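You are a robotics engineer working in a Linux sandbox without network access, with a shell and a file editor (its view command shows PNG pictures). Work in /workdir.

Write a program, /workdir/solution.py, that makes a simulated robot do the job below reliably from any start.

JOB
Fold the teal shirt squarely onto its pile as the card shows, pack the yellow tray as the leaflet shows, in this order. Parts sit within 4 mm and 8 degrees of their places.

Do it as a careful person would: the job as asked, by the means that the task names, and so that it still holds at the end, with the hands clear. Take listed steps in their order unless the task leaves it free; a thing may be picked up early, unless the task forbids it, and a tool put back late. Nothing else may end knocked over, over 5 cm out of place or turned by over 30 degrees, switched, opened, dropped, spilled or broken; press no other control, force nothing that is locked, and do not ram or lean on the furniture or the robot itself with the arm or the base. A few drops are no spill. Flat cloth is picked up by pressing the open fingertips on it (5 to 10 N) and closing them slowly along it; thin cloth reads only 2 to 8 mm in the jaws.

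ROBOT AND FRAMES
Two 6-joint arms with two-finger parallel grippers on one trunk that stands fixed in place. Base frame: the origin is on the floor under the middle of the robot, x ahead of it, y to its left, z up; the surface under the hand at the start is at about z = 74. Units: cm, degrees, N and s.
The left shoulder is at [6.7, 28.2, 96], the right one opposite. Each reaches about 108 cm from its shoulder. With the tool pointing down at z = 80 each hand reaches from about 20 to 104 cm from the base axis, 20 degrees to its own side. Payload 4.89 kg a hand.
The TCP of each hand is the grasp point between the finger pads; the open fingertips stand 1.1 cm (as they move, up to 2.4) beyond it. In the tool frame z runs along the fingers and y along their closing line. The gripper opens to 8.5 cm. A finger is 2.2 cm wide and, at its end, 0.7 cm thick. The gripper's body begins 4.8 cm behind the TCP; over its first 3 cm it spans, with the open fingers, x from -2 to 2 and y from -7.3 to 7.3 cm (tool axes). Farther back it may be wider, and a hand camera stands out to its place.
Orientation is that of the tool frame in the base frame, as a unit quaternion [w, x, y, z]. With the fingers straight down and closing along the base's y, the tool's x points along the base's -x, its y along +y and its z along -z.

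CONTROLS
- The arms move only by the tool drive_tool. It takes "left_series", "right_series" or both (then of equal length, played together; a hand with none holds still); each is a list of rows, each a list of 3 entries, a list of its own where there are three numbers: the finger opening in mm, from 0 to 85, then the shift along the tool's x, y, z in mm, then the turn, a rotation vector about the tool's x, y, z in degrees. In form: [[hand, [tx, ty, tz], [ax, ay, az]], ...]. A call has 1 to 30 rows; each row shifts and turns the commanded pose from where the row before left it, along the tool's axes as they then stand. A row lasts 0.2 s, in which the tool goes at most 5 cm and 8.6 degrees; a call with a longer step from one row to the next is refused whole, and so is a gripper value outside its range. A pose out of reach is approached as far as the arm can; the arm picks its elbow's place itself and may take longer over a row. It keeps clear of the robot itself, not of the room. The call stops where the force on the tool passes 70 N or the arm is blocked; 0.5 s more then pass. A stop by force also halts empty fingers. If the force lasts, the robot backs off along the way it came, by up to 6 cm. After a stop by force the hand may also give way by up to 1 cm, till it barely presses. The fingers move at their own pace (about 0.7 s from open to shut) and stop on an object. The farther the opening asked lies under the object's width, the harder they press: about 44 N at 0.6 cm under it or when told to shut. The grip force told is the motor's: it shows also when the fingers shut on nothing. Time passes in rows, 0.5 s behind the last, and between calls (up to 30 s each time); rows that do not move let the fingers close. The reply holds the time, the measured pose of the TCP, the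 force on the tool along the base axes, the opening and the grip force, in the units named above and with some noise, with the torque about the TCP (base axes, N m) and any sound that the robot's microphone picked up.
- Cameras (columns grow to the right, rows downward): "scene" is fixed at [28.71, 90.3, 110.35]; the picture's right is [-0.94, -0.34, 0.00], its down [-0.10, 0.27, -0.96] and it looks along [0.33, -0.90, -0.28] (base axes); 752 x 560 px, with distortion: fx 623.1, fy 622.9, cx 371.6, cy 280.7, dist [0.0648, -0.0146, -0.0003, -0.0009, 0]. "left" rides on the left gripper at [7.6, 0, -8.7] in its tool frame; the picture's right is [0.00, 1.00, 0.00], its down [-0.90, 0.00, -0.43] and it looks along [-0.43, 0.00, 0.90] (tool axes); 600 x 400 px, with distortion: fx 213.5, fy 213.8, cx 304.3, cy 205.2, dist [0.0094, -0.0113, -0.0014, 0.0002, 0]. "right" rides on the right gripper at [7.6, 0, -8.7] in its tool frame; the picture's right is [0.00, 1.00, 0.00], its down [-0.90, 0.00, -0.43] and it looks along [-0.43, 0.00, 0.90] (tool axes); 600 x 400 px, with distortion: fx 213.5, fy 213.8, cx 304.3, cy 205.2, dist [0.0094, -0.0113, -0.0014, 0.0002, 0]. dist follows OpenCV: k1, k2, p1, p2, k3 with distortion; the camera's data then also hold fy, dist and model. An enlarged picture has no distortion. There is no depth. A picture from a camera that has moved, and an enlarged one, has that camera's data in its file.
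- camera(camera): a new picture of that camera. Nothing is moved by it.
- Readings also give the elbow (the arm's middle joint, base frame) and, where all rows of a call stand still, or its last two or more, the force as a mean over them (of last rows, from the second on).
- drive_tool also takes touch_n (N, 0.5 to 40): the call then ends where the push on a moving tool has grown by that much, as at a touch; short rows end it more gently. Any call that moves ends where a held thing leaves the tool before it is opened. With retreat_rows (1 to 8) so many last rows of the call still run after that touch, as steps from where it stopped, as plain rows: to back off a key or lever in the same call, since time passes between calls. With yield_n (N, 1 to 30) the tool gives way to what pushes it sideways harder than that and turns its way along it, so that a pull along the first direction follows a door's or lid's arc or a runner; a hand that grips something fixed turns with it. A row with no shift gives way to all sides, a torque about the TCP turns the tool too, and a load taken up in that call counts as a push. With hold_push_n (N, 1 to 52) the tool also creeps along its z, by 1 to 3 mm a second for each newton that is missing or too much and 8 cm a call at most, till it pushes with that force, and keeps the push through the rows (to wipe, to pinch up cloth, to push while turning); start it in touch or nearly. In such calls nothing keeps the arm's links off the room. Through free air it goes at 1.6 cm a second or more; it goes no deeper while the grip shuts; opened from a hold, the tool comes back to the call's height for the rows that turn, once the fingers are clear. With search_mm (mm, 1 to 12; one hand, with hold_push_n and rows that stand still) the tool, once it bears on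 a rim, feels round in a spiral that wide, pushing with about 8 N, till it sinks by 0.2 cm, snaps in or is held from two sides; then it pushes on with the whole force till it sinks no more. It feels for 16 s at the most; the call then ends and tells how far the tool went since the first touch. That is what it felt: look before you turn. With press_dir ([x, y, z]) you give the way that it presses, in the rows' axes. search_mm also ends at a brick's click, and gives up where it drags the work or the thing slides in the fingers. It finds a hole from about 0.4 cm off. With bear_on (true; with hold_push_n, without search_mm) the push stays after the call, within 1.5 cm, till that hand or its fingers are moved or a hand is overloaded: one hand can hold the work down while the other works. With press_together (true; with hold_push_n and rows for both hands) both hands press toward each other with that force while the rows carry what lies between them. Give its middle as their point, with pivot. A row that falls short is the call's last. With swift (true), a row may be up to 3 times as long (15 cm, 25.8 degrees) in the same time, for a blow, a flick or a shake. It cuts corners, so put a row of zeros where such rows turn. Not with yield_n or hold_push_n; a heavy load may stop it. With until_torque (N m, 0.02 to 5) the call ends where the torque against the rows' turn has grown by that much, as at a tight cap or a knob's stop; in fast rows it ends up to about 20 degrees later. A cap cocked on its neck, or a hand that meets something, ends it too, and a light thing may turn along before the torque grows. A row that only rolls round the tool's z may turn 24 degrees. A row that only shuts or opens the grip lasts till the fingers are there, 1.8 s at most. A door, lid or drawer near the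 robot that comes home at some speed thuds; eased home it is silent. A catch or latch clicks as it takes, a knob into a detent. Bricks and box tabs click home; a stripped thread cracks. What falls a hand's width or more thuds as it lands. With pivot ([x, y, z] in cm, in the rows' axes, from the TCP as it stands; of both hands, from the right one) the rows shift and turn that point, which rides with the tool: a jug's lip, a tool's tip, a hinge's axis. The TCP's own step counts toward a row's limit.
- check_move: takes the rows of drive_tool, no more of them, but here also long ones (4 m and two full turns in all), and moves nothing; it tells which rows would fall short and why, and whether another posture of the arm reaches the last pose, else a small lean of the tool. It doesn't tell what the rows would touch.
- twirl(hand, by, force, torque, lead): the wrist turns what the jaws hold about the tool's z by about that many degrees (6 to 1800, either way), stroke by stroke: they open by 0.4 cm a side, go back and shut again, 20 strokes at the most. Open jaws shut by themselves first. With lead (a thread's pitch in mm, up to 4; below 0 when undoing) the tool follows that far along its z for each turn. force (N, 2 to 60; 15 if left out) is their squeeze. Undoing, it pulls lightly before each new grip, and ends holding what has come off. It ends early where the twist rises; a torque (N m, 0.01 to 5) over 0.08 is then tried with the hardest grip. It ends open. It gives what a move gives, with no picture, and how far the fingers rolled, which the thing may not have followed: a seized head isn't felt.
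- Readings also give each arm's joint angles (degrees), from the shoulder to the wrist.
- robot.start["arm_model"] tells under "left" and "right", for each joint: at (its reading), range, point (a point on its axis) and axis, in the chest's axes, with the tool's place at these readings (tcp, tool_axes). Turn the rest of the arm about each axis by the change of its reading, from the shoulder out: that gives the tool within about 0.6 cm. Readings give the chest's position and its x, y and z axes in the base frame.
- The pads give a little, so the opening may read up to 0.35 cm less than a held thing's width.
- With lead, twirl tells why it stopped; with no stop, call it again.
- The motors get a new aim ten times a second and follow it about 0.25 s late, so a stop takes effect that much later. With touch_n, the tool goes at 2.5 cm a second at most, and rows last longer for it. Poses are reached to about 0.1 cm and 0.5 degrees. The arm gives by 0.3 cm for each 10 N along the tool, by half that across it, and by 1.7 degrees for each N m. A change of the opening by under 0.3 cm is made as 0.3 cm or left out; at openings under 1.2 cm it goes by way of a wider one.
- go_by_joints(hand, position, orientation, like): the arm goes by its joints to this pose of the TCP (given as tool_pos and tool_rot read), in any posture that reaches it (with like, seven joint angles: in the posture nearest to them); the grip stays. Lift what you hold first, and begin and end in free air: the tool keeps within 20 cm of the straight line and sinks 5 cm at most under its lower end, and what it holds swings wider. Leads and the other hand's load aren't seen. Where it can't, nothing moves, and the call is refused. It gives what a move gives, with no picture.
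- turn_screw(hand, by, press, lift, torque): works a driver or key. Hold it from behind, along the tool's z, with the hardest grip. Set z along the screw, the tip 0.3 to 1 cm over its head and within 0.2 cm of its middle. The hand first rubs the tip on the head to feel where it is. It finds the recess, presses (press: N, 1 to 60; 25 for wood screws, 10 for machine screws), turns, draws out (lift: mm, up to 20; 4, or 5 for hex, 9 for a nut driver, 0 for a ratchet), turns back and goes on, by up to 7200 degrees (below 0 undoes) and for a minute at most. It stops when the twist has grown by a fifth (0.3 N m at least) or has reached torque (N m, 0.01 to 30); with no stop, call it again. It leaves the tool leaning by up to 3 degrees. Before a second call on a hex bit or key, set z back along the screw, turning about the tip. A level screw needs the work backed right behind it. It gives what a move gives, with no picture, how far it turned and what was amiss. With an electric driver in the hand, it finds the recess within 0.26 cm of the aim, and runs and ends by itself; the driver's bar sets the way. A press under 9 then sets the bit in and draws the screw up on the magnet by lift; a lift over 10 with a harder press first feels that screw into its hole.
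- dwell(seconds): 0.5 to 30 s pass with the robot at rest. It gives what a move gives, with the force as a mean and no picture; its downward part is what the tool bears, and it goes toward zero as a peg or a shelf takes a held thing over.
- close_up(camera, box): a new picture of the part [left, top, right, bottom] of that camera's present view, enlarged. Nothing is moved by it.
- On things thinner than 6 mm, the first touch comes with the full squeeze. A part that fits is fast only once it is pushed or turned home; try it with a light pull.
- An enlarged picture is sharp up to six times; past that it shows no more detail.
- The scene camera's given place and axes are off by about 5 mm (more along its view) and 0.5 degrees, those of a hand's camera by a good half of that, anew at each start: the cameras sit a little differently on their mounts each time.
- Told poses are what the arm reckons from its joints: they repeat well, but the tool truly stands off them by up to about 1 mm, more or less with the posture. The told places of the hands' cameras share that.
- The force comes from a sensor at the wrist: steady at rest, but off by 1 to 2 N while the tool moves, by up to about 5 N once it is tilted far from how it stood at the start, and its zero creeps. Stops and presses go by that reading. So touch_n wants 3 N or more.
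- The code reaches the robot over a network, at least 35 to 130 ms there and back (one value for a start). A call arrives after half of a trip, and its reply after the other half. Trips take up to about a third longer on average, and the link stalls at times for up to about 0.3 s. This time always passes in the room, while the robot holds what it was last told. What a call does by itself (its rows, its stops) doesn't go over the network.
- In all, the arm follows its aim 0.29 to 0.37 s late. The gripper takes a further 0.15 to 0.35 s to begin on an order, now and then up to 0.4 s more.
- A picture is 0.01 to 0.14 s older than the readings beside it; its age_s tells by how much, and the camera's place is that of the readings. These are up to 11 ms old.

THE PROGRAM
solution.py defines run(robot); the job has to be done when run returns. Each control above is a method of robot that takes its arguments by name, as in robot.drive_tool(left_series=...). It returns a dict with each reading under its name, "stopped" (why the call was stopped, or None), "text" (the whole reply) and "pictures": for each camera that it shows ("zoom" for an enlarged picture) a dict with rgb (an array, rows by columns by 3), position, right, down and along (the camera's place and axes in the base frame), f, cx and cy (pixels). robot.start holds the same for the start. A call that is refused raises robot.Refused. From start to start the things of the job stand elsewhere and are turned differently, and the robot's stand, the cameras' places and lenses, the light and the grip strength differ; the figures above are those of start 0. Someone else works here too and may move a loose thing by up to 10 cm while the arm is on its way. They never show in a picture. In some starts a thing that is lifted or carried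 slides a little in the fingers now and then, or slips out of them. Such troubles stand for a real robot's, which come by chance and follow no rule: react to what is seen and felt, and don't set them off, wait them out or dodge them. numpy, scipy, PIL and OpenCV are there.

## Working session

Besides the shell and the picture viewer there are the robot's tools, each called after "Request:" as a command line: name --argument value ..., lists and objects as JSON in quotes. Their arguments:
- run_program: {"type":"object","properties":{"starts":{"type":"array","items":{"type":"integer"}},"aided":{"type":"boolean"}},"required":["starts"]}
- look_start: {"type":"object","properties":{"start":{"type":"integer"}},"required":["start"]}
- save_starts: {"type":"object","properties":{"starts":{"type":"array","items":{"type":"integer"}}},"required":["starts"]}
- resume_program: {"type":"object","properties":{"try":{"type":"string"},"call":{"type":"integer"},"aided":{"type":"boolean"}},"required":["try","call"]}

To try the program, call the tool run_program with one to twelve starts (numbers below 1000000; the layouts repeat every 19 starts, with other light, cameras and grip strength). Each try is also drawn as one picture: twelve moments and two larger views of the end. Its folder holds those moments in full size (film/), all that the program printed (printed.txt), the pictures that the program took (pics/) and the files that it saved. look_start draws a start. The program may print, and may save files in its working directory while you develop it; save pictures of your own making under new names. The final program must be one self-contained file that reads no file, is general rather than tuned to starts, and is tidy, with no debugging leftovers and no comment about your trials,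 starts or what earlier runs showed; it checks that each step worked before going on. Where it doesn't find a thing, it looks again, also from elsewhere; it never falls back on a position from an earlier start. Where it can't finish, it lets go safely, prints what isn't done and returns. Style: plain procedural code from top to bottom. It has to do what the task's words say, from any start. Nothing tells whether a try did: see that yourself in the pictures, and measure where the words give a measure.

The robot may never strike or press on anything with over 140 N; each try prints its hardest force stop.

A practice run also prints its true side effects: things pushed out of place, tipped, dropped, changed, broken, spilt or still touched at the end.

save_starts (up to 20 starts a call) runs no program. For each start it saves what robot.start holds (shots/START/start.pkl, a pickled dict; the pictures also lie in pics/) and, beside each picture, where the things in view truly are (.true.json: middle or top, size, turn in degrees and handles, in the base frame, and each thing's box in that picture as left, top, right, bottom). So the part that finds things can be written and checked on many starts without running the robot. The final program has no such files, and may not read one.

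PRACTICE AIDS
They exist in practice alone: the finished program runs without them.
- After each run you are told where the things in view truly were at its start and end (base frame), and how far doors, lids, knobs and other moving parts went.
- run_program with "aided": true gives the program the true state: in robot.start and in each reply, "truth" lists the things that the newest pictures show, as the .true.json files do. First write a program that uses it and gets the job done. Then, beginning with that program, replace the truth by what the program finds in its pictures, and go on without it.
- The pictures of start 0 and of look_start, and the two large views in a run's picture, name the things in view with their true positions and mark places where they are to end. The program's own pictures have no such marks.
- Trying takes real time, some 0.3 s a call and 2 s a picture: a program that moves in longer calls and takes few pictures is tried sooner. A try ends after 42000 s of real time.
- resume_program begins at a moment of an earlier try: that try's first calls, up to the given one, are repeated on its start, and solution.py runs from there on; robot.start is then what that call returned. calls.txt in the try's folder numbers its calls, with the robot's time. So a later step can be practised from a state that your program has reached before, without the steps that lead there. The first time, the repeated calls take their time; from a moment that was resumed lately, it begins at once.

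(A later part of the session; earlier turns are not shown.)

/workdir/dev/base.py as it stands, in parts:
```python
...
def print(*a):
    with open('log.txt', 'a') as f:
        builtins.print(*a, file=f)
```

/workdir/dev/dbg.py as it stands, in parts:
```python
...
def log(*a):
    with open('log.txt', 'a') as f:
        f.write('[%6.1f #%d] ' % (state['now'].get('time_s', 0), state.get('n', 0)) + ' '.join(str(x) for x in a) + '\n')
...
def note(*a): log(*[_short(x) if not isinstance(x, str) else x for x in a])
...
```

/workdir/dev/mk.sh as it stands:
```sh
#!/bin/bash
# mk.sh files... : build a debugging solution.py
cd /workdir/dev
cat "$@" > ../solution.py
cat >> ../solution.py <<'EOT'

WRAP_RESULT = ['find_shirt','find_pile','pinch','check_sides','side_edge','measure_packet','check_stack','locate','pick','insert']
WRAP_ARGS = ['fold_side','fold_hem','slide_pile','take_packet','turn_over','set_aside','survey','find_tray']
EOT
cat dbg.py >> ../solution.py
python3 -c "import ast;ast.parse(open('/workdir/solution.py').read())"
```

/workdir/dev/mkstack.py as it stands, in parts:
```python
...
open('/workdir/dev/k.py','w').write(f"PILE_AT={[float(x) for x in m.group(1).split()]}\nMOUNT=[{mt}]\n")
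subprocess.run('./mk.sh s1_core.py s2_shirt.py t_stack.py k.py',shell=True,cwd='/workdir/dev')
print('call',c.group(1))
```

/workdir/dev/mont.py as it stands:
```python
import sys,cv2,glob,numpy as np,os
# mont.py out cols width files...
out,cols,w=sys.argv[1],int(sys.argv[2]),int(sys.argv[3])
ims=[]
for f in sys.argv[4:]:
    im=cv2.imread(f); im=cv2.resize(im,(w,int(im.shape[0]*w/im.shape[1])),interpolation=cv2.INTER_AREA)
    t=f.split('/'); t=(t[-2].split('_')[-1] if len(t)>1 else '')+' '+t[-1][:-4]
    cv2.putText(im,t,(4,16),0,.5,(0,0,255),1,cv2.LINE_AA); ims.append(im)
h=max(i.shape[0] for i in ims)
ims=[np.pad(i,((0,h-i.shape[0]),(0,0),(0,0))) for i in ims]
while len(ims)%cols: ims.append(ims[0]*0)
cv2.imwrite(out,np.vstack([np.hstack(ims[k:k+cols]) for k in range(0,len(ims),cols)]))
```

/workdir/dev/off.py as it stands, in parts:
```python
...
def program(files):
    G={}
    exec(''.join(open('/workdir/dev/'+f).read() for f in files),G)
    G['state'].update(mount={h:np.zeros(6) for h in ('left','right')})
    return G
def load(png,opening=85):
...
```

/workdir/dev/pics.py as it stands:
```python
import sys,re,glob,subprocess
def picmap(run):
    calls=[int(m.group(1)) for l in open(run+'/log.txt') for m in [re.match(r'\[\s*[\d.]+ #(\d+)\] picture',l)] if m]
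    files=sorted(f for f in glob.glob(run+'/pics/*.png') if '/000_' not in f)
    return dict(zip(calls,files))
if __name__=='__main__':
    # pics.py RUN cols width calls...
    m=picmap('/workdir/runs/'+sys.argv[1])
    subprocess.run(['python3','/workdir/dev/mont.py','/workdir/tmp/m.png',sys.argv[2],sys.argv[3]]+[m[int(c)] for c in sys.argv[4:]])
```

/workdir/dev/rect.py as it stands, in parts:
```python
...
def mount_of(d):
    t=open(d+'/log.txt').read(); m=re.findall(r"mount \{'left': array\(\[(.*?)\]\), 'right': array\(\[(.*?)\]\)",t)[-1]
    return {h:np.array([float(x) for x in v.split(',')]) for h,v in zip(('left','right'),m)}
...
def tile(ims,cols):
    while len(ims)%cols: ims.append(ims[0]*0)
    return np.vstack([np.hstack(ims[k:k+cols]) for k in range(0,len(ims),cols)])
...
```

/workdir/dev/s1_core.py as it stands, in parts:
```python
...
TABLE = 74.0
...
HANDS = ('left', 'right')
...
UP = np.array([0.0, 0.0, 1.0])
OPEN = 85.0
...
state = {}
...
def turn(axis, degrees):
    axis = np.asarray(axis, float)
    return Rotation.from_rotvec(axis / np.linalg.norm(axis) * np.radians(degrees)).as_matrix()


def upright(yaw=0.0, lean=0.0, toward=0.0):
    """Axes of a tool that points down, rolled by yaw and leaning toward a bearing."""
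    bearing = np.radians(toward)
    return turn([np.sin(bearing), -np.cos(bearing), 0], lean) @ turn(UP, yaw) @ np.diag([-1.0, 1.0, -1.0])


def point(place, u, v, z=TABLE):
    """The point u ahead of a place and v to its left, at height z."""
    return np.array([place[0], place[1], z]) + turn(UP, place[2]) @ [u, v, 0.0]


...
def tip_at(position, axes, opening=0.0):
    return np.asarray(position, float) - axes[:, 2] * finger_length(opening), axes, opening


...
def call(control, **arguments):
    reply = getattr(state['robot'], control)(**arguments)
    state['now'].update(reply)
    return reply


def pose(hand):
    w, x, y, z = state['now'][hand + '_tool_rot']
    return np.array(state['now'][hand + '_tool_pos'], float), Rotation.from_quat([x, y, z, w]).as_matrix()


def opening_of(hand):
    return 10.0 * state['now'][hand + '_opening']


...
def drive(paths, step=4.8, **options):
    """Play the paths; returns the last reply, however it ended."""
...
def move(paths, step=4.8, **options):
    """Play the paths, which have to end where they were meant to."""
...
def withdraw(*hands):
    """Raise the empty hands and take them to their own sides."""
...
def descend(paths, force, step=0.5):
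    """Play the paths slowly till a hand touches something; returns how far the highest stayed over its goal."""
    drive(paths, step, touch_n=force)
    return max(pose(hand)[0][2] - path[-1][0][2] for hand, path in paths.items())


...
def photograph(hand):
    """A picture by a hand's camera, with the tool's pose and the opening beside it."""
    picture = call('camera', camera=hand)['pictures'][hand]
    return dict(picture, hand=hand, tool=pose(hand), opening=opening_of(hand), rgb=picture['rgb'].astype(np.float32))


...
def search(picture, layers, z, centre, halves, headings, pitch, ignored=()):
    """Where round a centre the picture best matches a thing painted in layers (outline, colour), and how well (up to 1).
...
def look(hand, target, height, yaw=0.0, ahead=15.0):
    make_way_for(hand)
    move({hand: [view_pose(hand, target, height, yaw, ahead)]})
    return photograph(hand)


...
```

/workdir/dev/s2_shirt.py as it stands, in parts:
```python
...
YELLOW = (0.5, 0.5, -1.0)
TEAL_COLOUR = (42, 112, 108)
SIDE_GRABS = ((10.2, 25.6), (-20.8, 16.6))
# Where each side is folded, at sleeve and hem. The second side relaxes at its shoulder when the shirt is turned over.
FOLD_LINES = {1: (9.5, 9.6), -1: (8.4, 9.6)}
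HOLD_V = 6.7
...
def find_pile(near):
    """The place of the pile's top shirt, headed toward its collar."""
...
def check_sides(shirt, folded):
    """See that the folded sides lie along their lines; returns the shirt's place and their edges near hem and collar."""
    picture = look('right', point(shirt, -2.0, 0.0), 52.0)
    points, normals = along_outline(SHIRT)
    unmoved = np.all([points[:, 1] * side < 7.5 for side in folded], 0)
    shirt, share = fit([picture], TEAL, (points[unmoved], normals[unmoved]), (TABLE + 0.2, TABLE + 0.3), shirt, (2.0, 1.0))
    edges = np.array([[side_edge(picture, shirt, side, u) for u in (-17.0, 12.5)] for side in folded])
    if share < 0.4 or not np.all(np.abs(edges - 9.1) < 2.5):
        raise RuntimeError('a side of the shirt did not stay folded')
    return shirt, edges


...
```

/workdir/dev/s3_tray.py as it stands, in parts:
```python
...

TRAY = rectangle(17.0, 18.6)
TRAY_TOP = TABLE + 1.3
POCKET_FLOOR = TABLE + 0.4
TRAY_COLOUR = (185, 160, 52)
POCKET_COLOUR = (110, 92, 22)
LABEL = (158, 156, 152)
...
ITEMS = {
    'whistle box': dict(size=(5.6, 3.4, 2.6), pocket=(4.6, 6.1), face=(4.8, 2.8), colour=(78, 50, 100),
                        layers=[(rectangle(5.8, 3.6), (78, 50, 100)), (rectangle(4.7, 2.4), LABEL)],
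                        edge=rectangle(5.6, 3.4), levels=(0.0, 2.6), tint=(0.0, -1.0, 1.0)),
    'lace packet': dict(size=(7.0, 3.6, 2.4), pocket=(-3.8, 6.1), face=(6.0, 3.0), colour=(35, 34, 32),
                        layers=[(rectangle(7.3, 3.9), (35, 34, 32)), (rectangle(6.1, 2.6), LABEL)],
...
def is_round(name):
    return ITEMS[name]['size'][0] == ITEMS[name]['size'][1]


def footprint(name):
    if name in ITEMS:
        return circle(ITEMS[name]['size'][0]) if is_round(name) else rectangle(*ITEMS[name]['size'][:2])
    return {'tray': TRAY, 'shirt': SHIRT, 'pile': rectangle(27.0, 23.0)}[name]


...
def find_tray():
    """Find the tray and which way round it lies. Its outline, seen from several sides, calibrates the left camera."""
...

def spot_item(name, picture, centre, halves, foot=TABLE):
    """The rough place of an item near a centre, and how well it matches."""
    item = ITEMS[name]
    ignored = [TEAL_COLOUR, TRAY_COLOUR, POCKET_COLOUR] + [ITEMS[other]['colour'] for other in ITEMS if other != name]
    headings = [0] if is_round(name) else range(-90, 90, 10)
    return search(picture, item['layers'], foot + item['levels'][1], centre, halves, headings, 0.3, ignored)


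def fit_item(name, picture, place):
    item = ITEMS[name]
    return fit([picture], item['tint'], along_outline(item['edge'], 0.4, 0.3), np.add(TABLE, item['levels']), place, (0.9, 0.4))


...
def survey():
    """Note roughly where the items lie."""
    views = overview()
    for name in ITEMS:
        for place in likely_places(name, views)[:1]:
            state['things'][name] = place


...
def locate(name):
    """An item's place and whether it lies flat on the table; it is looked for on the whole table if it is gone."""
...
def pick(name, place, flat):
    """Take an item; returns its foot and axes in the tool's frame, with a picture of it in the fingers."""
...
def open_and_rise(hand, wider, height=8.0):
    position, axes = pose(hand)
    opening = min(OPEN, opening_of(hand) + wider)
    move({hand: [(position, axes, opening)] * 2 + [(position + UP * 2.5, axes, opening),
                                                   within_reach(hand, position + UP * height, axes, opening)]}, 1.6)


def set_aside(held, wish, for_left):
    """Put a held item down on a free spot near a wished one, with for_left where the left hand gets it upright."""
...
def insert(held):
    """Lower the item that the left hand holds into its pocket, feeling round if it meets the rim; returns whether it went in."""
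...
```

View /workdir/tmp/m.png

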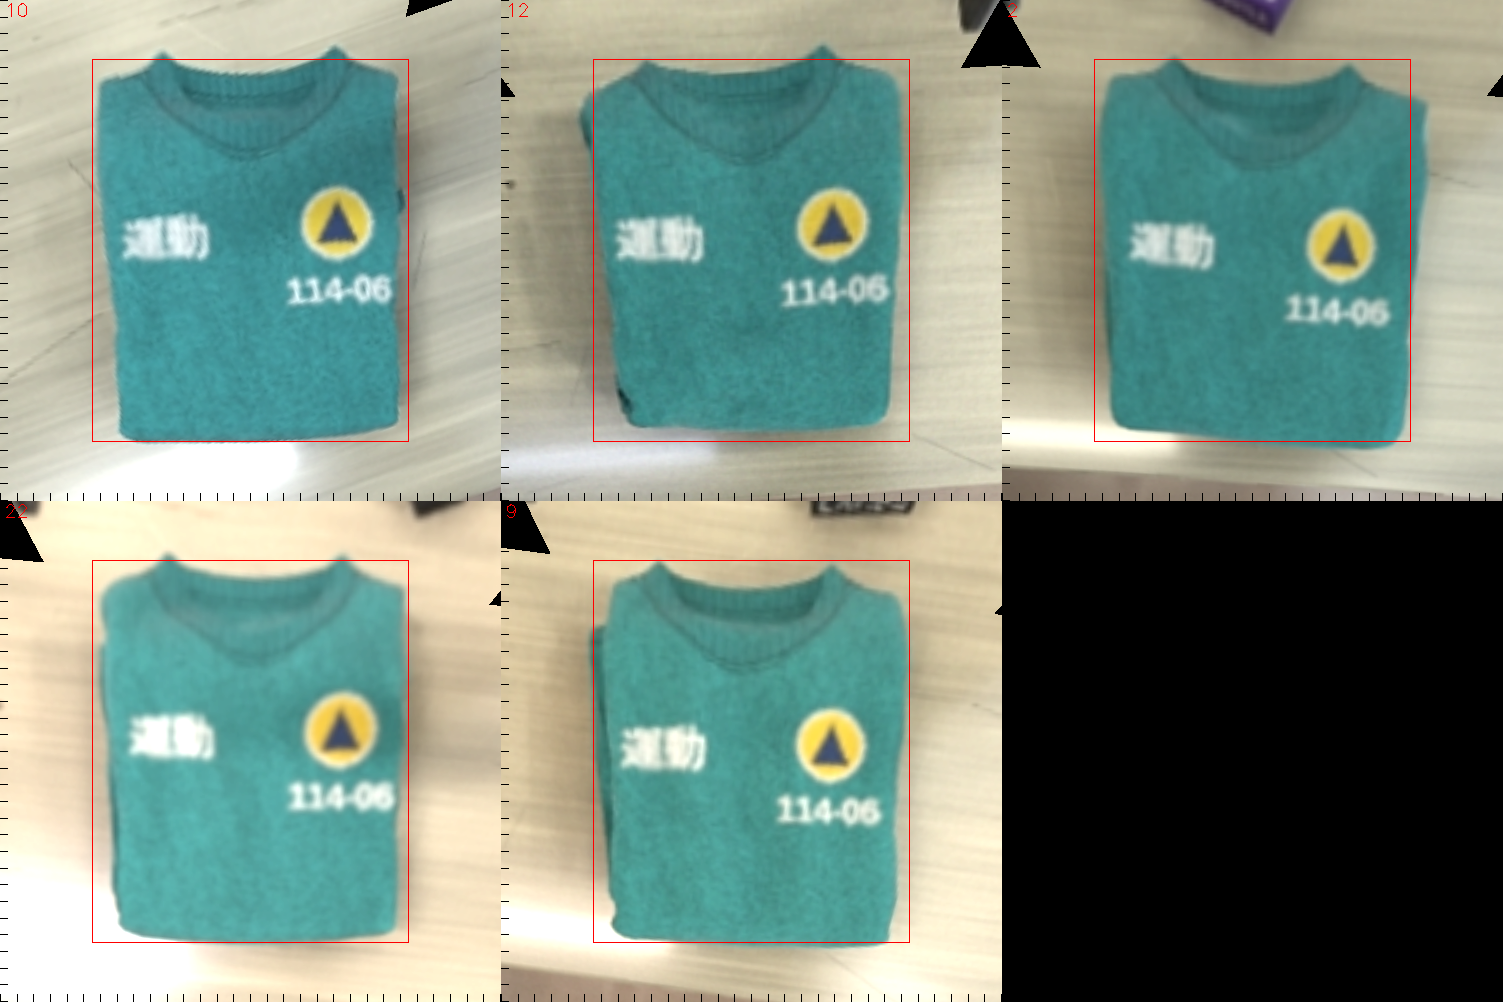

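```bash
cd /workdir; grep -E "side_edge|check_sides|pinch|NOTE" runs/023_start15/log.txt | cut -c1-150 | tail -12; grep -h "side_edge" runs/023_start{9,10,22,2,12}/log.txt | awk '{print $(NF-5)}' | tr '\n' ' '; python3 dev/mont.py tmp/m.png 2 700 $(ls runs/023_start15/pics/*right.png | tail -2)
```

```text
[  33.3 #21] < pinch True open 3.2 3.2 cpu 0.0
[  46.7 #26] < side_edge 8.21 open 85.2 85.2 cpu 0.0
[  46.7 #26] < side_edge 8.47 open 85.2 85.2 cpu 0.0
[  46.7 #26] < check_sides ([67.16 -9.61  0.16], [[8.21 8.47]]) open 85.2 85.2 cpu 0.0
[  62.5 #32] < pinch True open 3.2 3.2 cpu 0.0
[  78.6 #37] < side_edge 9.09 open 85.2 85.2 cpu 0.0
[  78.6 #37] < side_edge 8.95 open 85.2 85.2 cpu 0.0
[  78.6 #37] < side_edge 8.12 open 85.2 85.2 cpu 0.0
[  78.6 #37] < side_edge 6.59 open 85.2 85.2 cpu 0.0
    shirt, edges = check_sides(shirt, [1, -1])
  File "solution.py", line 528, in check_sides
8.82 9.09 9.43 9.34 8.28 7.16 7.03 8.57 7.92 9.44 8.47 7.93 7.32 8.38 8.45 8.30 9.25 8.72 7.96 6.90 7.30 8.86 9.13 9.85 9.66 8.37 7.86 7.86 8.07 8.38 9.01 8.93 7.94 6.79 6.52 
```

View /workdir/tmp/m.png

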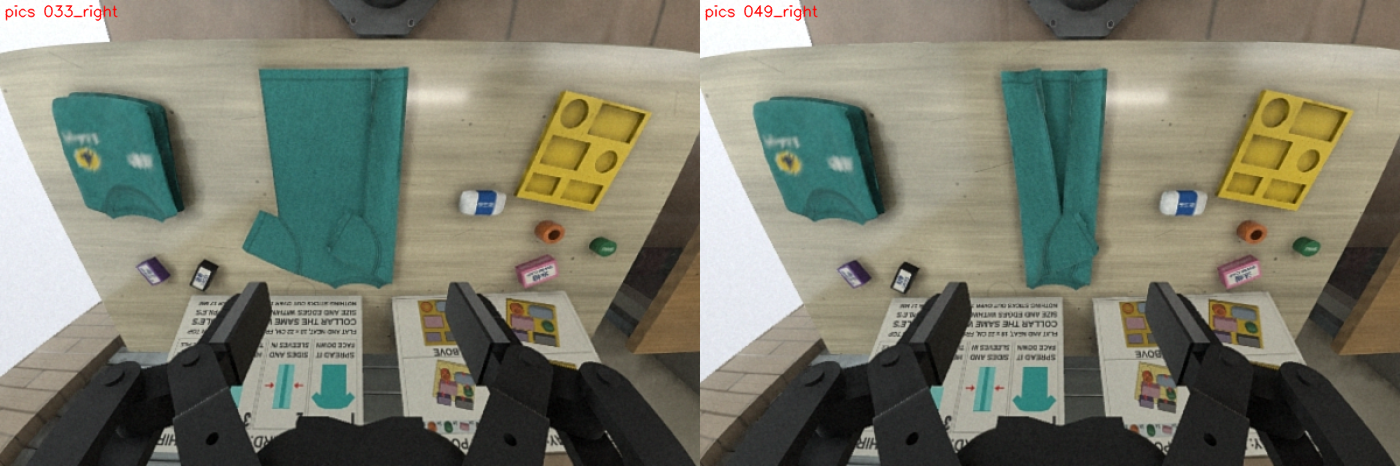

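```bash
cd /workdir/dev; python3 - <<'EOT'
s=open('s2_shirt.py').read()
s=s.replace('FOLD_LINES = {1: (9.5, 9.6), -1: (8.4, 9.6)}','FOLD_LINES = {1: (9.4, 9.7), -1: (8.9, 10.0)}')
s=s.replace('np.all(np.abs(edges - 9.1) < 2.5)','np.all(np.abs(edges - 8.8) < 3.0)')
open('s2_shirt.py','w').write(s)
EOT
cp s3_tray.py s3_tray_v3.py
cat > t_roll.py <<'EOT'


def roll_over(held):
    """Set the item in the left hand down leaning so far that it comes to rest on its next side."""
    middle = held['foot'] + held['axes'][:, 2] * 1.6
    level, leaning = upright(70.0), upright(70.0, -72.0, 70.0)
    place = np.array([58.0, 0.0, 70.0])
    waypoint = lambda axes, z: (point(place, 0.0, 0.0, z) - axes @ middle, axes, state['grip']['left'])
    position, axes = pose('left')
    move({'left': [(position + UP * 5, axes, state['grip']['left']), waypoint(level, TABLE + 6.5), waypoint(leaning, TABLE + 5.0)]}, 3.6)
    note('short', descend({'left': [waypoint(leaning, TABLE + 1.6)]}, 4, 0.3), pose('left')[0], state['now']['left_joint angles'])
    state['things'][held['name']] = place
    open_and_rise('left', 16.0)


def truth(name):
    return [t for t in state['now']['truth'] if t['name'] == name][0]


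def run(robot):
    state.update(robot=robot, now=dict(robot.start), grip={hand: OPEN for hand in HANDS},
                 mount={hand: np.zeros(6) for hand in HANDS}, things={}, packed=[])
    call('dwell', seconds=0.5)
    withdraw(*HANDS)
    state['table'] = np.array([67.4, 5.0, 0.0])
    find_pile(point(state['table'], -10.0, -39.0))
    find_tray()
    survey()
    data = []
    for name in ('pin tin', 'wristband', 'whistle box', 'lace packet', 'swim cap box'):
        place, flat = locate(name)
        held = pick(name, place, flat)
        held['heading'] = 160.0 if not is_round(name) else held['heading']
        set_aside(held, np.array([58.0, 0.0]), True)
        for k in range(5):
            picture = look('left', state['things'][name], 24.0, 0.0, 3.0)
            t = truth(name)
            picture2 = look('left', t['centre'], 24.0, 0.0, 3.0)
            note('TRUTH', str(t))
            data.append((name, t, picture, picture2))
            c = np.array(t['centre'])
            size = ITEMS[name]['size']
            axes = upright(70.0)
            wide = min(OPEN, size[0] * 10 + 20)
            position = tip_at(np.r_[c[:2], TABLE + 1.0], axes, size[0] * 10)[0]
            move({'left': [(position + UP * 7, axes, wide)]})
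            descend({'left': [(position, axes, wide)]}, 4)
            drive({'left': [(position, axes, wide)] + [(position, axes, 10 * size[0] - 3.0)] * 2})
            note('grip', opening_of('left'), state['now']['left_finger_force'])
            position, axes = pose('left')
            held = dict(name=name, hand='left', foot=(np.r_[c[:2], TABLE] - position) @ axes * [1.0, 0.0, 1.0], axes=axes.T @ turn(UP, 70.0), heading=70.0, picture=photograph('left'))
            del state['things'][name]
            if k < 4:
                roll_over(held)
            else:
                set_aside(held, np.array([80.0, 20.0]), True)
        import pickle
        pickle.dump((state['mount'], data), open('roll.pkl', 'wb'))
EOT
./mk.sh s1_core.py s2_shirt.py s3_tray.py t_roll.py; tail -2 ../runs/023_start22/calls.txt
```

```text
69 177.0 s drive_tool
70 177.1 s camera
```

Request:
resume_program --try "023_start22" --call 70 --aided true

```text
start 22: the program ran to its end; ended at 611 s after 234 calls; force stops 0; side effects: none; picture: runs/024_start22/film.png
truly, at the start (base frame, cm): teal sports shirt middle [67.4, 5.0, 74.2], its own corners (two of the hem, then the upper outer ends) [[44.2, -11.7, 74.2], [44.3, 21.6, 74.2], [78.9, 30.2, 74.3], [78.9, -20.3, 74.3]], the middle of its top edge [87.7, 5.0, 74.2], 100% lying open; sports tray middle [56.1, 39.1, 74.6], turned 25.0 degrees; sock roll middle [73.9, 37.7, 75.7], turned 88.0 degrees; wristband middle [75.2, 49.0, 75.6], turned 49.0 degrees; pin tin middle [73.3, 60.8, 75.3], turned -150.0 degrees; swim cap box middle [82.6, 36.4, 75.3], turned 150.0 degrees; lace packet middle [82.6, -42.5, 75.2], turned 26.0 degrees; whistle box middle [83.0, -29.9, 75.3], turned -91.0 degrees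; folded sports shirt middle [60.9, -32.5, 77.1], turned -84.0 degrees; folded sports shirt middle [60.9, -31.8, 75.0], turned -87.0 degrees; tray leaflet middle [98.9, 44.2, 87.3], turned -89.0 degrees
truly, at the end (base frame, cm): teal sports shirt middle [59.1, -32.7, 79.3], its own corners (two of the hem, then the upper outer ends) [[67.3, -27.6, 78.4], [66.3, -36.7, 78.3], [63.3, -28.2, 79.4], [65.4, -37.8, 80.0]], the middle of its top edge [71.0, -31.7, 78.3], 28% lying open; sports tray middle [56.1, 39.1, 74.6], turned 25.0 degrees; sock roll middle [73.9, 37.7, 75.7], turned 88.0 degrees; wristband middle [71.3, 25.0, 75.6], turned 43.0 degrees; pin tin middle [79.3, 19.1, 75.9], turned 160.0 degrees; swim cap box middle [82.6, 36.4, 75.3], turned 150.0 degrees; lace packet middle [82.6, -42.5, 75.2], turned 26.0 degrees; whistle box middle [69.3, 5.0, 75.3], turned 163.0 degrees; folded sports shirt middle [60.9, -32.5, 77.1], turned -84.0 degrees; folded sports shirt middle [60.9, -31.8, 75.0], turned -87.0 degrees; folding card middle [100.2, -15.5, 87.3], turned -89.0 degrees; tray leaflet middle [98.9, 44.2, 87.3], turned -89.0 degrees
EXC RuntimeError('the left hand did not arrive (stopped in row 8 (left hand): the held thing left the tool; the commanded pose is now the measured one)')
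```

```bash
cd /workdir; grep -E "TRUTH|grip|short|NOTE" runs/024_start22/log.txt | grep -v "changed by as much" | cut -c14-200 | sed "s/'name': //; s/'size.*'yaw'/yaw/; s/, 'box.*//"; python3 dev/mont.py tmp/m.png 3 600 runs/024_start22/film/0[3-8]*.png
```

```text
TRUTH {'pin tin', 'centre': [57.4, -1.0, 75.3], yaw: -150.0, 'tilt': 0, 'foot_top_z': [74.0, 76.6]}
grip 38.00 17.50
short 0.75 [58.57  1.58 76.91] (5.10, 49.80, 0.00, 97.00, 108.90, 23.50, 49.80)
TRUTH {'pin tin', 'centre': [58.0, 0.8, 75.9], yaw: 162.0, 'tilt': 90, 'foot_top_z': [73.2, 78.6]}
grip 37.20 17.60
short 0.64 [58.6   1.63 76.78] (5.00, 50.00, 0.00, 96.70, 108.10, 23.30, 49.10)
TRUTH {'pin tin', 'centre': [58.2, 0.3, 75.3], yaw: 114.0, 'tilt': 180, 'foot_top_z': [74.0, 76.6]}
grip 37.60 17.70
NOTE stopped in row 12 (left hand): the held thing left the tool; the commanded pose is now the []
short 0.94 [58.61  1.53 77.09] (5.10, 49.70, 0.00, 97.10, 108.90, 23.10, 49.80)
TRUTH {'pin tin', 'centre': [60.0, 5.3, 75.3], yaw: 180.0, 'tilt': 0, 'foot_top_z': [74.0, 76.6]}
grip 38.00 18.30
short 0.66 [58.51  1.51 76.81] (5.10, 49.90, 0.00, 97.20, 109.50, 23.20, 49.70)
TRUTH {'pin tin', 'centre': [59.0, 0.5, 75.9], yaw: 160.0, 'tilt': 90, 'foot_top_z': [73.2, 78.6]}
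grip 37.20 17.90
 TRUTH {'wristband', 'centre': [57.4, -1.0, 75.6], yaw: 50.0, 'tilt': 0, 'foot_top_z': [74.0, 77.2]}
 grip 44.10 8.60
 short 0.99 [58.51  1.47 77.12] (5.20, 49.70, 0.00, 96.80, 108.10, 23.30, 49.50)
 TRUTH {'wristband', 'centre': [58.1, 0.9, 76.2], yaw: -20.0, 'tilt': 90, 'foot_top_z': [73.3, 79.1]}
 grip 43.70 6.10
 short 0.35 [58.57  1.5  76.45] (5.20, 50.40, 0.00, 96.50, 108.60, 23.60, 49.40)
 TRUTH {'wristband', 'centre': [58.4, 1.1, 75.6], yaw: -84.0, 'tilt': 180, 'foot_top_z': [74.0, 77.2]}
 grip 43.70 6.50
 short 0.86 [58.55  1.49 76.96] (5.10, 49.90, 0.00, 96.90, 108.40, 22.90, 49.30)
 TRUTH {'wristband', 'centre': [58.3, 0.8, 76.2], yaw: -20.0, 'tilt': 90, 'foot_top_z': [73.2, 79.2]}
 grip 43.30 4.40
 short 0.36 [58.5   1.51 76.48] (5.20, 50.40, 0.00, 96.60, 108.40, 23.50, 49.20)
 TRUTH {'wristband', 'centre': [58.3, 1.1, 75.6], yaw: 43.0, 'tilt': 0, 'foot_top_z': [74.0, 77.2]}
 grip 43.70 7.00
 TRUTH {'whistle box', 'centre': [57.5, -1.0, 75.3], yaw: 160.0, 'tilt': 0, 'foot_top_z': [74.0, 76.6]}
 grip 55.20 7.80
 short 0.49 [58.42  1.19 76.5 ] (5.40, 50.30, 0.00, 97.30, 110.60, 22.80, 50.40)
 TRUTH {'whistle box', 'centre': [58.1, 0.3, 75.7], yaw: 160.0, 'tilt': 90, 'foot_top_z': [74.0, 77.4]}
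 grip 55.60 6.40
 short 0.40 [58.49  1.29 76.47] (5.30, 50.40, 0.00, 96.90, 109.50, 23.10, 50.10)
 TRUTH {'whistle box', 'centre': [58.1, 0.2, 75.3], yaw: 159.0, 'tilt': 180, 'foot_top_z': [74.0, 76.6]}
 grip 55.60 6.40
 short 0.48 [58.49  1.3  76.5 ] (5.30, 50.50, 0.00, 96.70, 108.80, 23.00, 49.30)
 TRUTH {'whistle box', 'centre': [58.1, 0.4, 75.7], yaw: 160.0, 'tilt': 90, 'foot_top_z': [74.0, 77.4]}
 grip 55.60 6.40
 short 0.45 [58.45  1.33 76.48] (5.30, 50.40, 0.00, 97.00, 109.60, 23.00, 49.90)
 TRUTH {'whistle box', 'centre': [58.0, 0.4, 75.3], yaw: 161.0, 'tilt': 0, 'foot_top_z': [74.0, 76.6]}
 grip 56.10 6.70
 NOTE stopped in row 8 (left hand): the held thing left the tool; the commanded pose is now the  []
```

View /workdir/tmp/m.png

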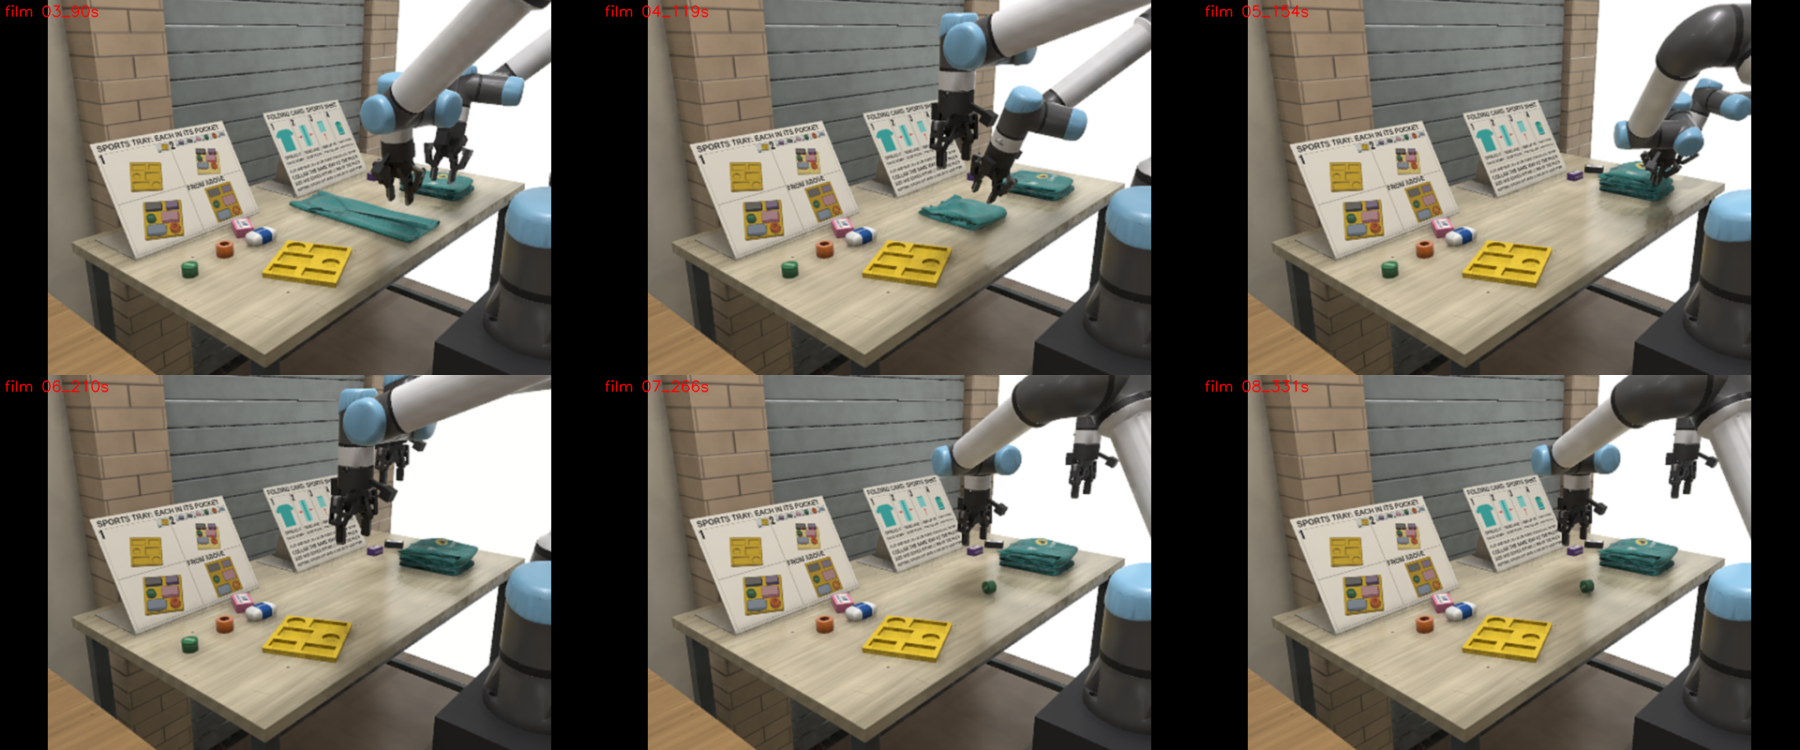

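```bash
cd /workdir; cat > tmp/t_tip.py <<'EOT'
import sys,re,ast; sys.path.insert(0,'/workdir/dev')
from rect import *
from pics import picmap
G=program(['s1_core.py','s2_shirt.py','s3_tray.py'])
d='/workdir/runs/024_start22'; G['state']['mount']=mount_of(d); pm=picmap(d)
ims=[]
for l in open(d+'/log.txt'):
    m=re.match(r'\[\s*[\d.]+ #(\d+)\] TRUTH (.*)',l)
    if not m: continue
    t=ast.literal_eval(m.group(2)); pic=load(pm[int(m.group(1))]); name=t['name']; item=G['ITEMS'][name]
    c=t['centre']
    im=np.nan_to_num(G['sample'](pic,G['grid']((c[0],c[1],0),4.5,4.5,76.6,0.04)))[::-1,::-1,::-1].astype(np.uint8).copy()
    cv2.putText(im,str(t['tilt']),(4,16),0,.6,(0,0,255),1); ims.append(im)
    ignored = [G['TEAL_COLOUR'], G['TRAY_COLOUR'], G['POCKET_COLOUR']] + [G['ITEMS'][o]['colour'] for o in G['ITEMS'] if o != name]
    L,W,H=item['size']
    up=G['spot_item'](name,pic,c,(4,4))
    side=G['search'](pic,[(G['rectangle'](L,H),item['colour'])],74+W*.6,c,(4,4),range(-90,90,10),0.2,ignored)
    bottom=G['search'](pic,[(G['footprint'](name),item['colour'])],74+H,c,(4,4),range(-90,90,10),0.2,ignored)
    patch=G['sample'](pic,G['grid'](up[0],L*.33,W*.3,74+H,0.07))[...,0]
    lp=np.log(patch+12); fine=lp-cv2.GaussianBlur(lp,(0,0),6)
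    print(name,t['tilt'],t['yaw'],'up %.2f side %.2f bottom %.2f'%(up[1],side[1],bottom[1]),side[0]-[c[0],c[1],0],'fit %.2f'%G['fit_item'](name,pic,up[0])[1],'range %.2f fine %.3f'%(np.diff(np.percentile(lp,[10,97]))[0],fine.std()))
cv2.imwrite('/workdir/tmp/m.png',tile(ims,5))
EOT
python3 tmp/t_tip.py
```

```text
pin tin 0 -150.0 up 0.82 side 0.71 bottom 0.82 [ 0.4 -0.2 50. ] fit 1.00 range 0.99 fine 0.223
pin tin 90 162.0 up 0.82 side 0.89 bottom 0.81 [  0.2   0.  -20. ] fit 0.56 range 0.60 fine 0.115
pin tin 180 114.0 up 0.87 side 0.81 bottom 0.88 [ 0.2 -0.2 40. ] fit 1.00 range 0.59 fine 0.048
pin tin 0 180.0 up 0.83 side 0.72 bottom 0.83 [ 0.2 -0.2 50. ] fit 1.00 range 0.97 fine 0.216
pin tin 90 160.0 up 0.84 side 0.91 bottom 0.83 [  0.   0. -20.] fit 0.62 range 0.55 fine 0.107
wristband 0 50.0 up 0.82 side 0.54 bottom 0.72 [  0.2   0.  -50. ] fit 1.00 range 1.25 fine 0.281
wristband 90 -20.0 up 0.63 side 0.89 bottom 0.81 [  0.2   0.  -20. ] fit 0.50 range 0.23 fine 0.030
wristband 180 -84.0 up 0.82 side 0.54 bottom 0.71 [  0.2   0.  -40. ] fit 1.00 range 1.26 fine 0.295
wristband 90 -20.0 up 0.63 side 0.89 bottom 0.82 [  0.   0. -20.] fit 0.56 range 0.19 fine 0.029
wristband 0 43.0 up 0.83 side 0.54 bottom 0.72 [  0.2   0.  -40. ] fit 1.00 range 1.21 fine 0.291
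whistle box 0 160.0 up 0.67 side 0.30 bottom 0.38 [  0.8   1.2 -30. ] fit 1.00 range 0.76 fine 0.198
whistle box 90 160.0 up 0.37 side 0.91 bottom 0.77 [  0.2   0.  -20. ] fit 0.61 range 0.51 fine 0.058
whistle box 180 159.0 up 0.48 side 0.78 bottom 0.90 [  0.   0. -20.] fit 1.00 range 0.21 fine 0.019
whistle box 90 160.0 up 0.42 side 0.76 bottom 0.68 [  0.2   0.  -20. ] fit 0.61 range 0.72 fine 0.143
whistle box 0 161.0 up 0.63 side 0.29 bottom 0.37 [  0.6   1.2 -20. ] fit 1.00 range 0.76 fine 0.197
```

View /workdir/tmp/m.png

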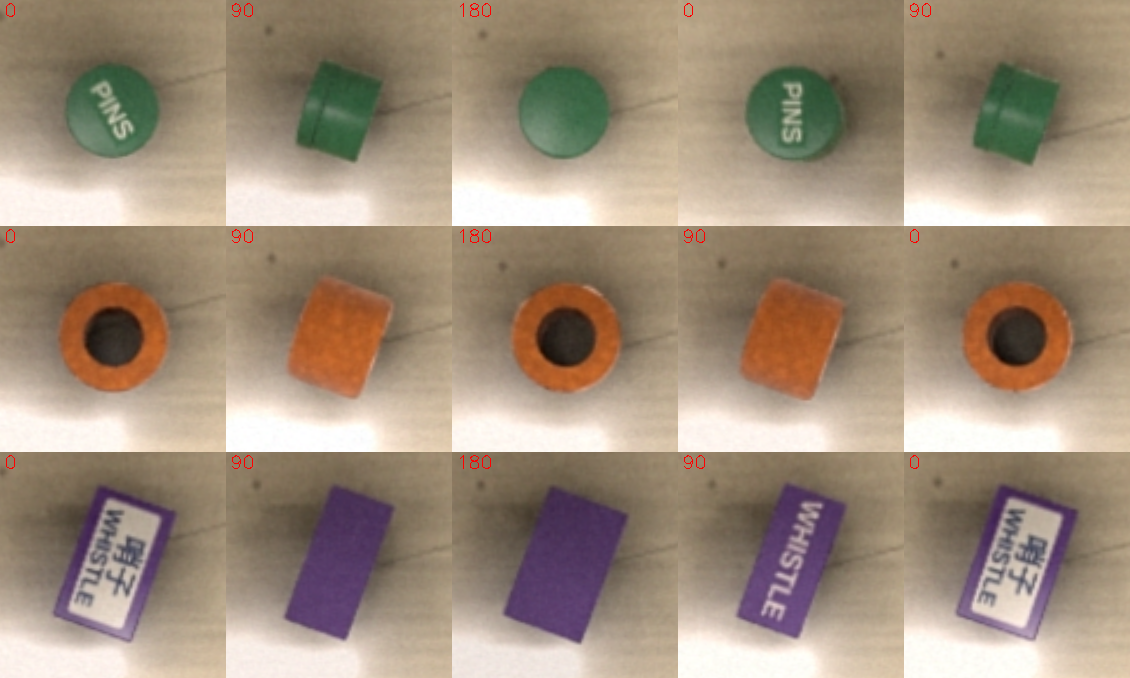

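```bash
cd /workdir; cat > tmp/t_tip2.py <<'EOT'
import sys,re,ast; sys.path.insert(0,'/workdir/dev')
from rect import *
from pics import picmap
G=program(['s1_core.py','s2_shirt.py','s3_tray.py'])
res={}
for d in sorted(glob.glob('/workdir/runs/01[4-8]_start*')):
    try: G['state']['mount']=mount_of(d)
    except Exception: continue
    pm=picmap(d)
    for l in open(d+'/log.txt'):
        m=re.match(r'\[\s*[\d.]+ #(\d+)\] inspect (.*?) \[(.*?)\] ([\d.]+) \[(.*?)\] ([\d.]+)',l)
        if not m: continue
        name=m.group(2); item=G['ITEMS'][name]; c=np.array(m.group(3).split(),float)
        if name=='sock roll': continue
        pic=load(pm[int(m.group(1))])
        ignored = [G['TEAL_COLOUR'], G['TRAY_COLOUR'], G['POCKET_COLOUR']] + [G['ITEMS'][o]['colour'] for o in G['ITEMS'] if o != name]
        L,W,H=item['size']
        up=G['spot_item'](name,pic,c,(4,4))
        side=G['search'](pic,[(G['rectangle'](L,H),item['colour'])],74+H,c,(4,4),range(-90,90,10),0.3,ignored)
        bottom=G['search'](pic,[(G['footprint'](name),item['colour'])],74+H,c,(4,4),range(-90,90,10),0.3,ignored)
        patch=G['sample'](pic,G['grid'](up[0],1.2,1.2,74+H,0.07))[...,0]
        lp=np.log(patch+12); fine=lp-cv2.GaussianBlur(lp,(0,0),6)
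        res.setdefault(name,[]).append((side[1]-up[1],bottom[1]-up[1],fine.std(),up[1],float(m.group(6)),d.split('/')[-1]+'#'+m.group(1)))
for n,r in res.items():
    a=np.array([x[:5] for x in r]); print(n,len(r),'side-up',np.percentile(a[:,0],[50,90,100]),'bottom-up',np.percentile(a[:,1],[50,90,100]),'fine',np.percentile(a[:,2],[0,10,50]))
    for x in r:
        if x[0]>0 or (x[1]>0 and n!='pin tin') or (n=='pin tin' and x[2]<0.16): print('   ',np.array(x[:5]),x[5])
EOT
python3 tmp/t_tip2.py 2>&1 | cut -c1-170 | head -60
python3 - <<'EOT'
import re,glob,numpy as np
for d in sorted(glob.glob('/workdir/runs/01[3-8]_start*')):
    t=open(d+'/log.txt').read()
    m=re.search(r'\] things \{(.*)\}',t)
    if not m: continue
    S={k.strip():np.array(v.split(),float) for k,v in re.findall(r'([a-z ]+): \[(.*?)\]',m.group(1))}
    seen=set()
    for n,v in re.findall(r'inspect (.*?) \[(.*?)\]',t):
        if n in seen or n not in S: continue
        seen.add(n); e=np.linalg.norm(np.array(v.split(),float)[:2]-S[n][:2])
        if e>2: print(d[-12:],n,'moved?',round(e,1))
    for v in re.findall(r'hover \[(.*?)\]',t):
        if np.linalg.norm(np.array(v.split(),float)[:2])>1.2: print(d[-12:],'hover',v)
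EOT
```

```text
whistle box 19 side-up [-0.45 -0.38 -0.35] bottom-up [-0.31 -0.27 -0.23] fine [0.18 0.18 0.2 ]
lace packet 21 side-up [-0.34 -0.2  -0.02] bottom-up [-0.42 -0.27 -0.07] fine [0.13 0.2  0.26]
swim cap box 11 side-up [-0.36 -0.25  0.25] bottom-up [-0.44 -0.34 -0.07] fine [0.17 0.2  0.23]
    [ 0.25 -0.07  0.17  0.47  0.94] 018_start9#206
pin tin 30 side-up [-0.04  0.05  0.08] bottom-up [0.   0.   0.01] fine [0.04 0.04 0.07]
    [-0.03  0.    0.05  0.9   1.  ] 018_start10#236
    [-0.04  0.    0.04  0.9   1.  ] 018_start10#252
    [-0.04  0.    0.04  0.9   1.  ] 018_start10#268
    [-0.04  0.    0.04  0.92  1.  ] 018_start10#275
    [-0.04  0.    0.04  0.91  1.  ] 018_start10#291
    [-0.04  0.    0.04  0.9   1.  ] 018_start10#307
    [-0.03  0.    0.04  0.9   1.  ] 018_start10#323
    [-0.04  0.    0.04  0.9   1.  ] 018_start10#339
    [-0.04  0.    0.04  0.91  1.  ] 018_start10#355
    [0.08 0.01 0.09 0.85 0.5 ] 018_start9#251
    [0.01 0.01 0.09 0.91 0.69] 018_start9#253
    [0.03 0.   0.07 0.84 0.69] 018_start9#271
    [0.06 0.   0.06 0.82 0.38] 018_start9#277
    [0.05 0.   0.07 0.83 0.81] 018_start9#283
    [0.05 0.   0.06 0.84 0.75] 018_start9#289
    [0.05 0.   0.07 0.83 0.75] 018_start9#295
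    [0.05 0.   0.07 0.83 0.75] 018_start9#301
    [0.04 0.   0.07 0.85 0.81] 018_start9#307
    [0.04 0.   0.07 0.85 0.69] 018_start9#313
wristband 6 side-up [-0.21 -0.19 -0.19] bottom-up [-0.1  -0.09 -0.09] fine [0.25 0.28 0.39]
/018_start10 hover    2.4     0.6  -136.36
s/018_start9 hover -0.6   3.   -9.91
```

```bash
cd /workdir; grep -E "#(19[0-9]|20[0-9]|21[0-9])\]" runs/018_start9/log.txt | grep -v picture | cut -c1-190 | head -14; grep -B6 -A3 "hover \[  *2.4" runs/018_start10/log.txt | cut -c1-150; python3 dev/pics.py 018_start9 1 700 206
```

```text
[ 348.0 #191] sits lace packet [-0.3 -0. ] 0.60
[ 350.2 #193] inspect swim cap box [83.35 48.6  50.  ] 0.72 [83.47 48.75 52.02] 1.00
[ 350.2 #193] < locate ([83.47 48.75 52.02], True) open 84.7 85.3 cpu 0.1
[ 352.7 #195] hover [-0.3  -0.3  -2.02] 0.80
[ 361.7 #201] DROP swim cap box row 5 [77.59 37.76 82.13] [([79.4, 43.3, 76.6], 41)]
[ 361.7 #201] trouble dropped on purpose
[ 367.0 #206] inspect swim cap box [79.49 43.56 10.  ] 0.48 [79.58 43.3  11.01] 0.94
[ 367.0 #206] < locate ([79.58 43.3  11.01], True) open 85.3 85.3 cpu 0.3
[ 370.1 #208] hover [ 0.    0.   -1.01] 0.61
[ 375.8 #213] follow swim cap box 0.00 0.99
[ 379.1 #215] NOTE stopped in row 9 (left hand): the force on the tool changed by as much as was asked; the c []
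[ 381.8 #216] < set_aside None open 84.7 85.3 cpu 0.2
[ 501.9 #264] < set_aside None open 54.7 85.1 cpu 0.1
[ 503.8 #266] picture {'camera': 'left'}
[ 505.6 #268] picture {'camera': 'left'}
[ 505.6 #268] inspect pin tin [74.66 46.78  0.  ] 0.89 [74.51 46.86  0.  ] 1.00
[ 505.6 #268] < locate ([ 74.51  46.86 136.36], True) open 84.8 85.1 cpu 0.0
[ 507.9 #270] picture {'camera': 'left'}
[ 507.9 #270] hover [   2.4     0.6  -136.36] 0.03
[ 507.9 #270] trouble the pin tin has been moved
[ 512.6 #273] picture {'camera': 'left'}
[ 514.9 #275] picture {'camera': 'left'}
```

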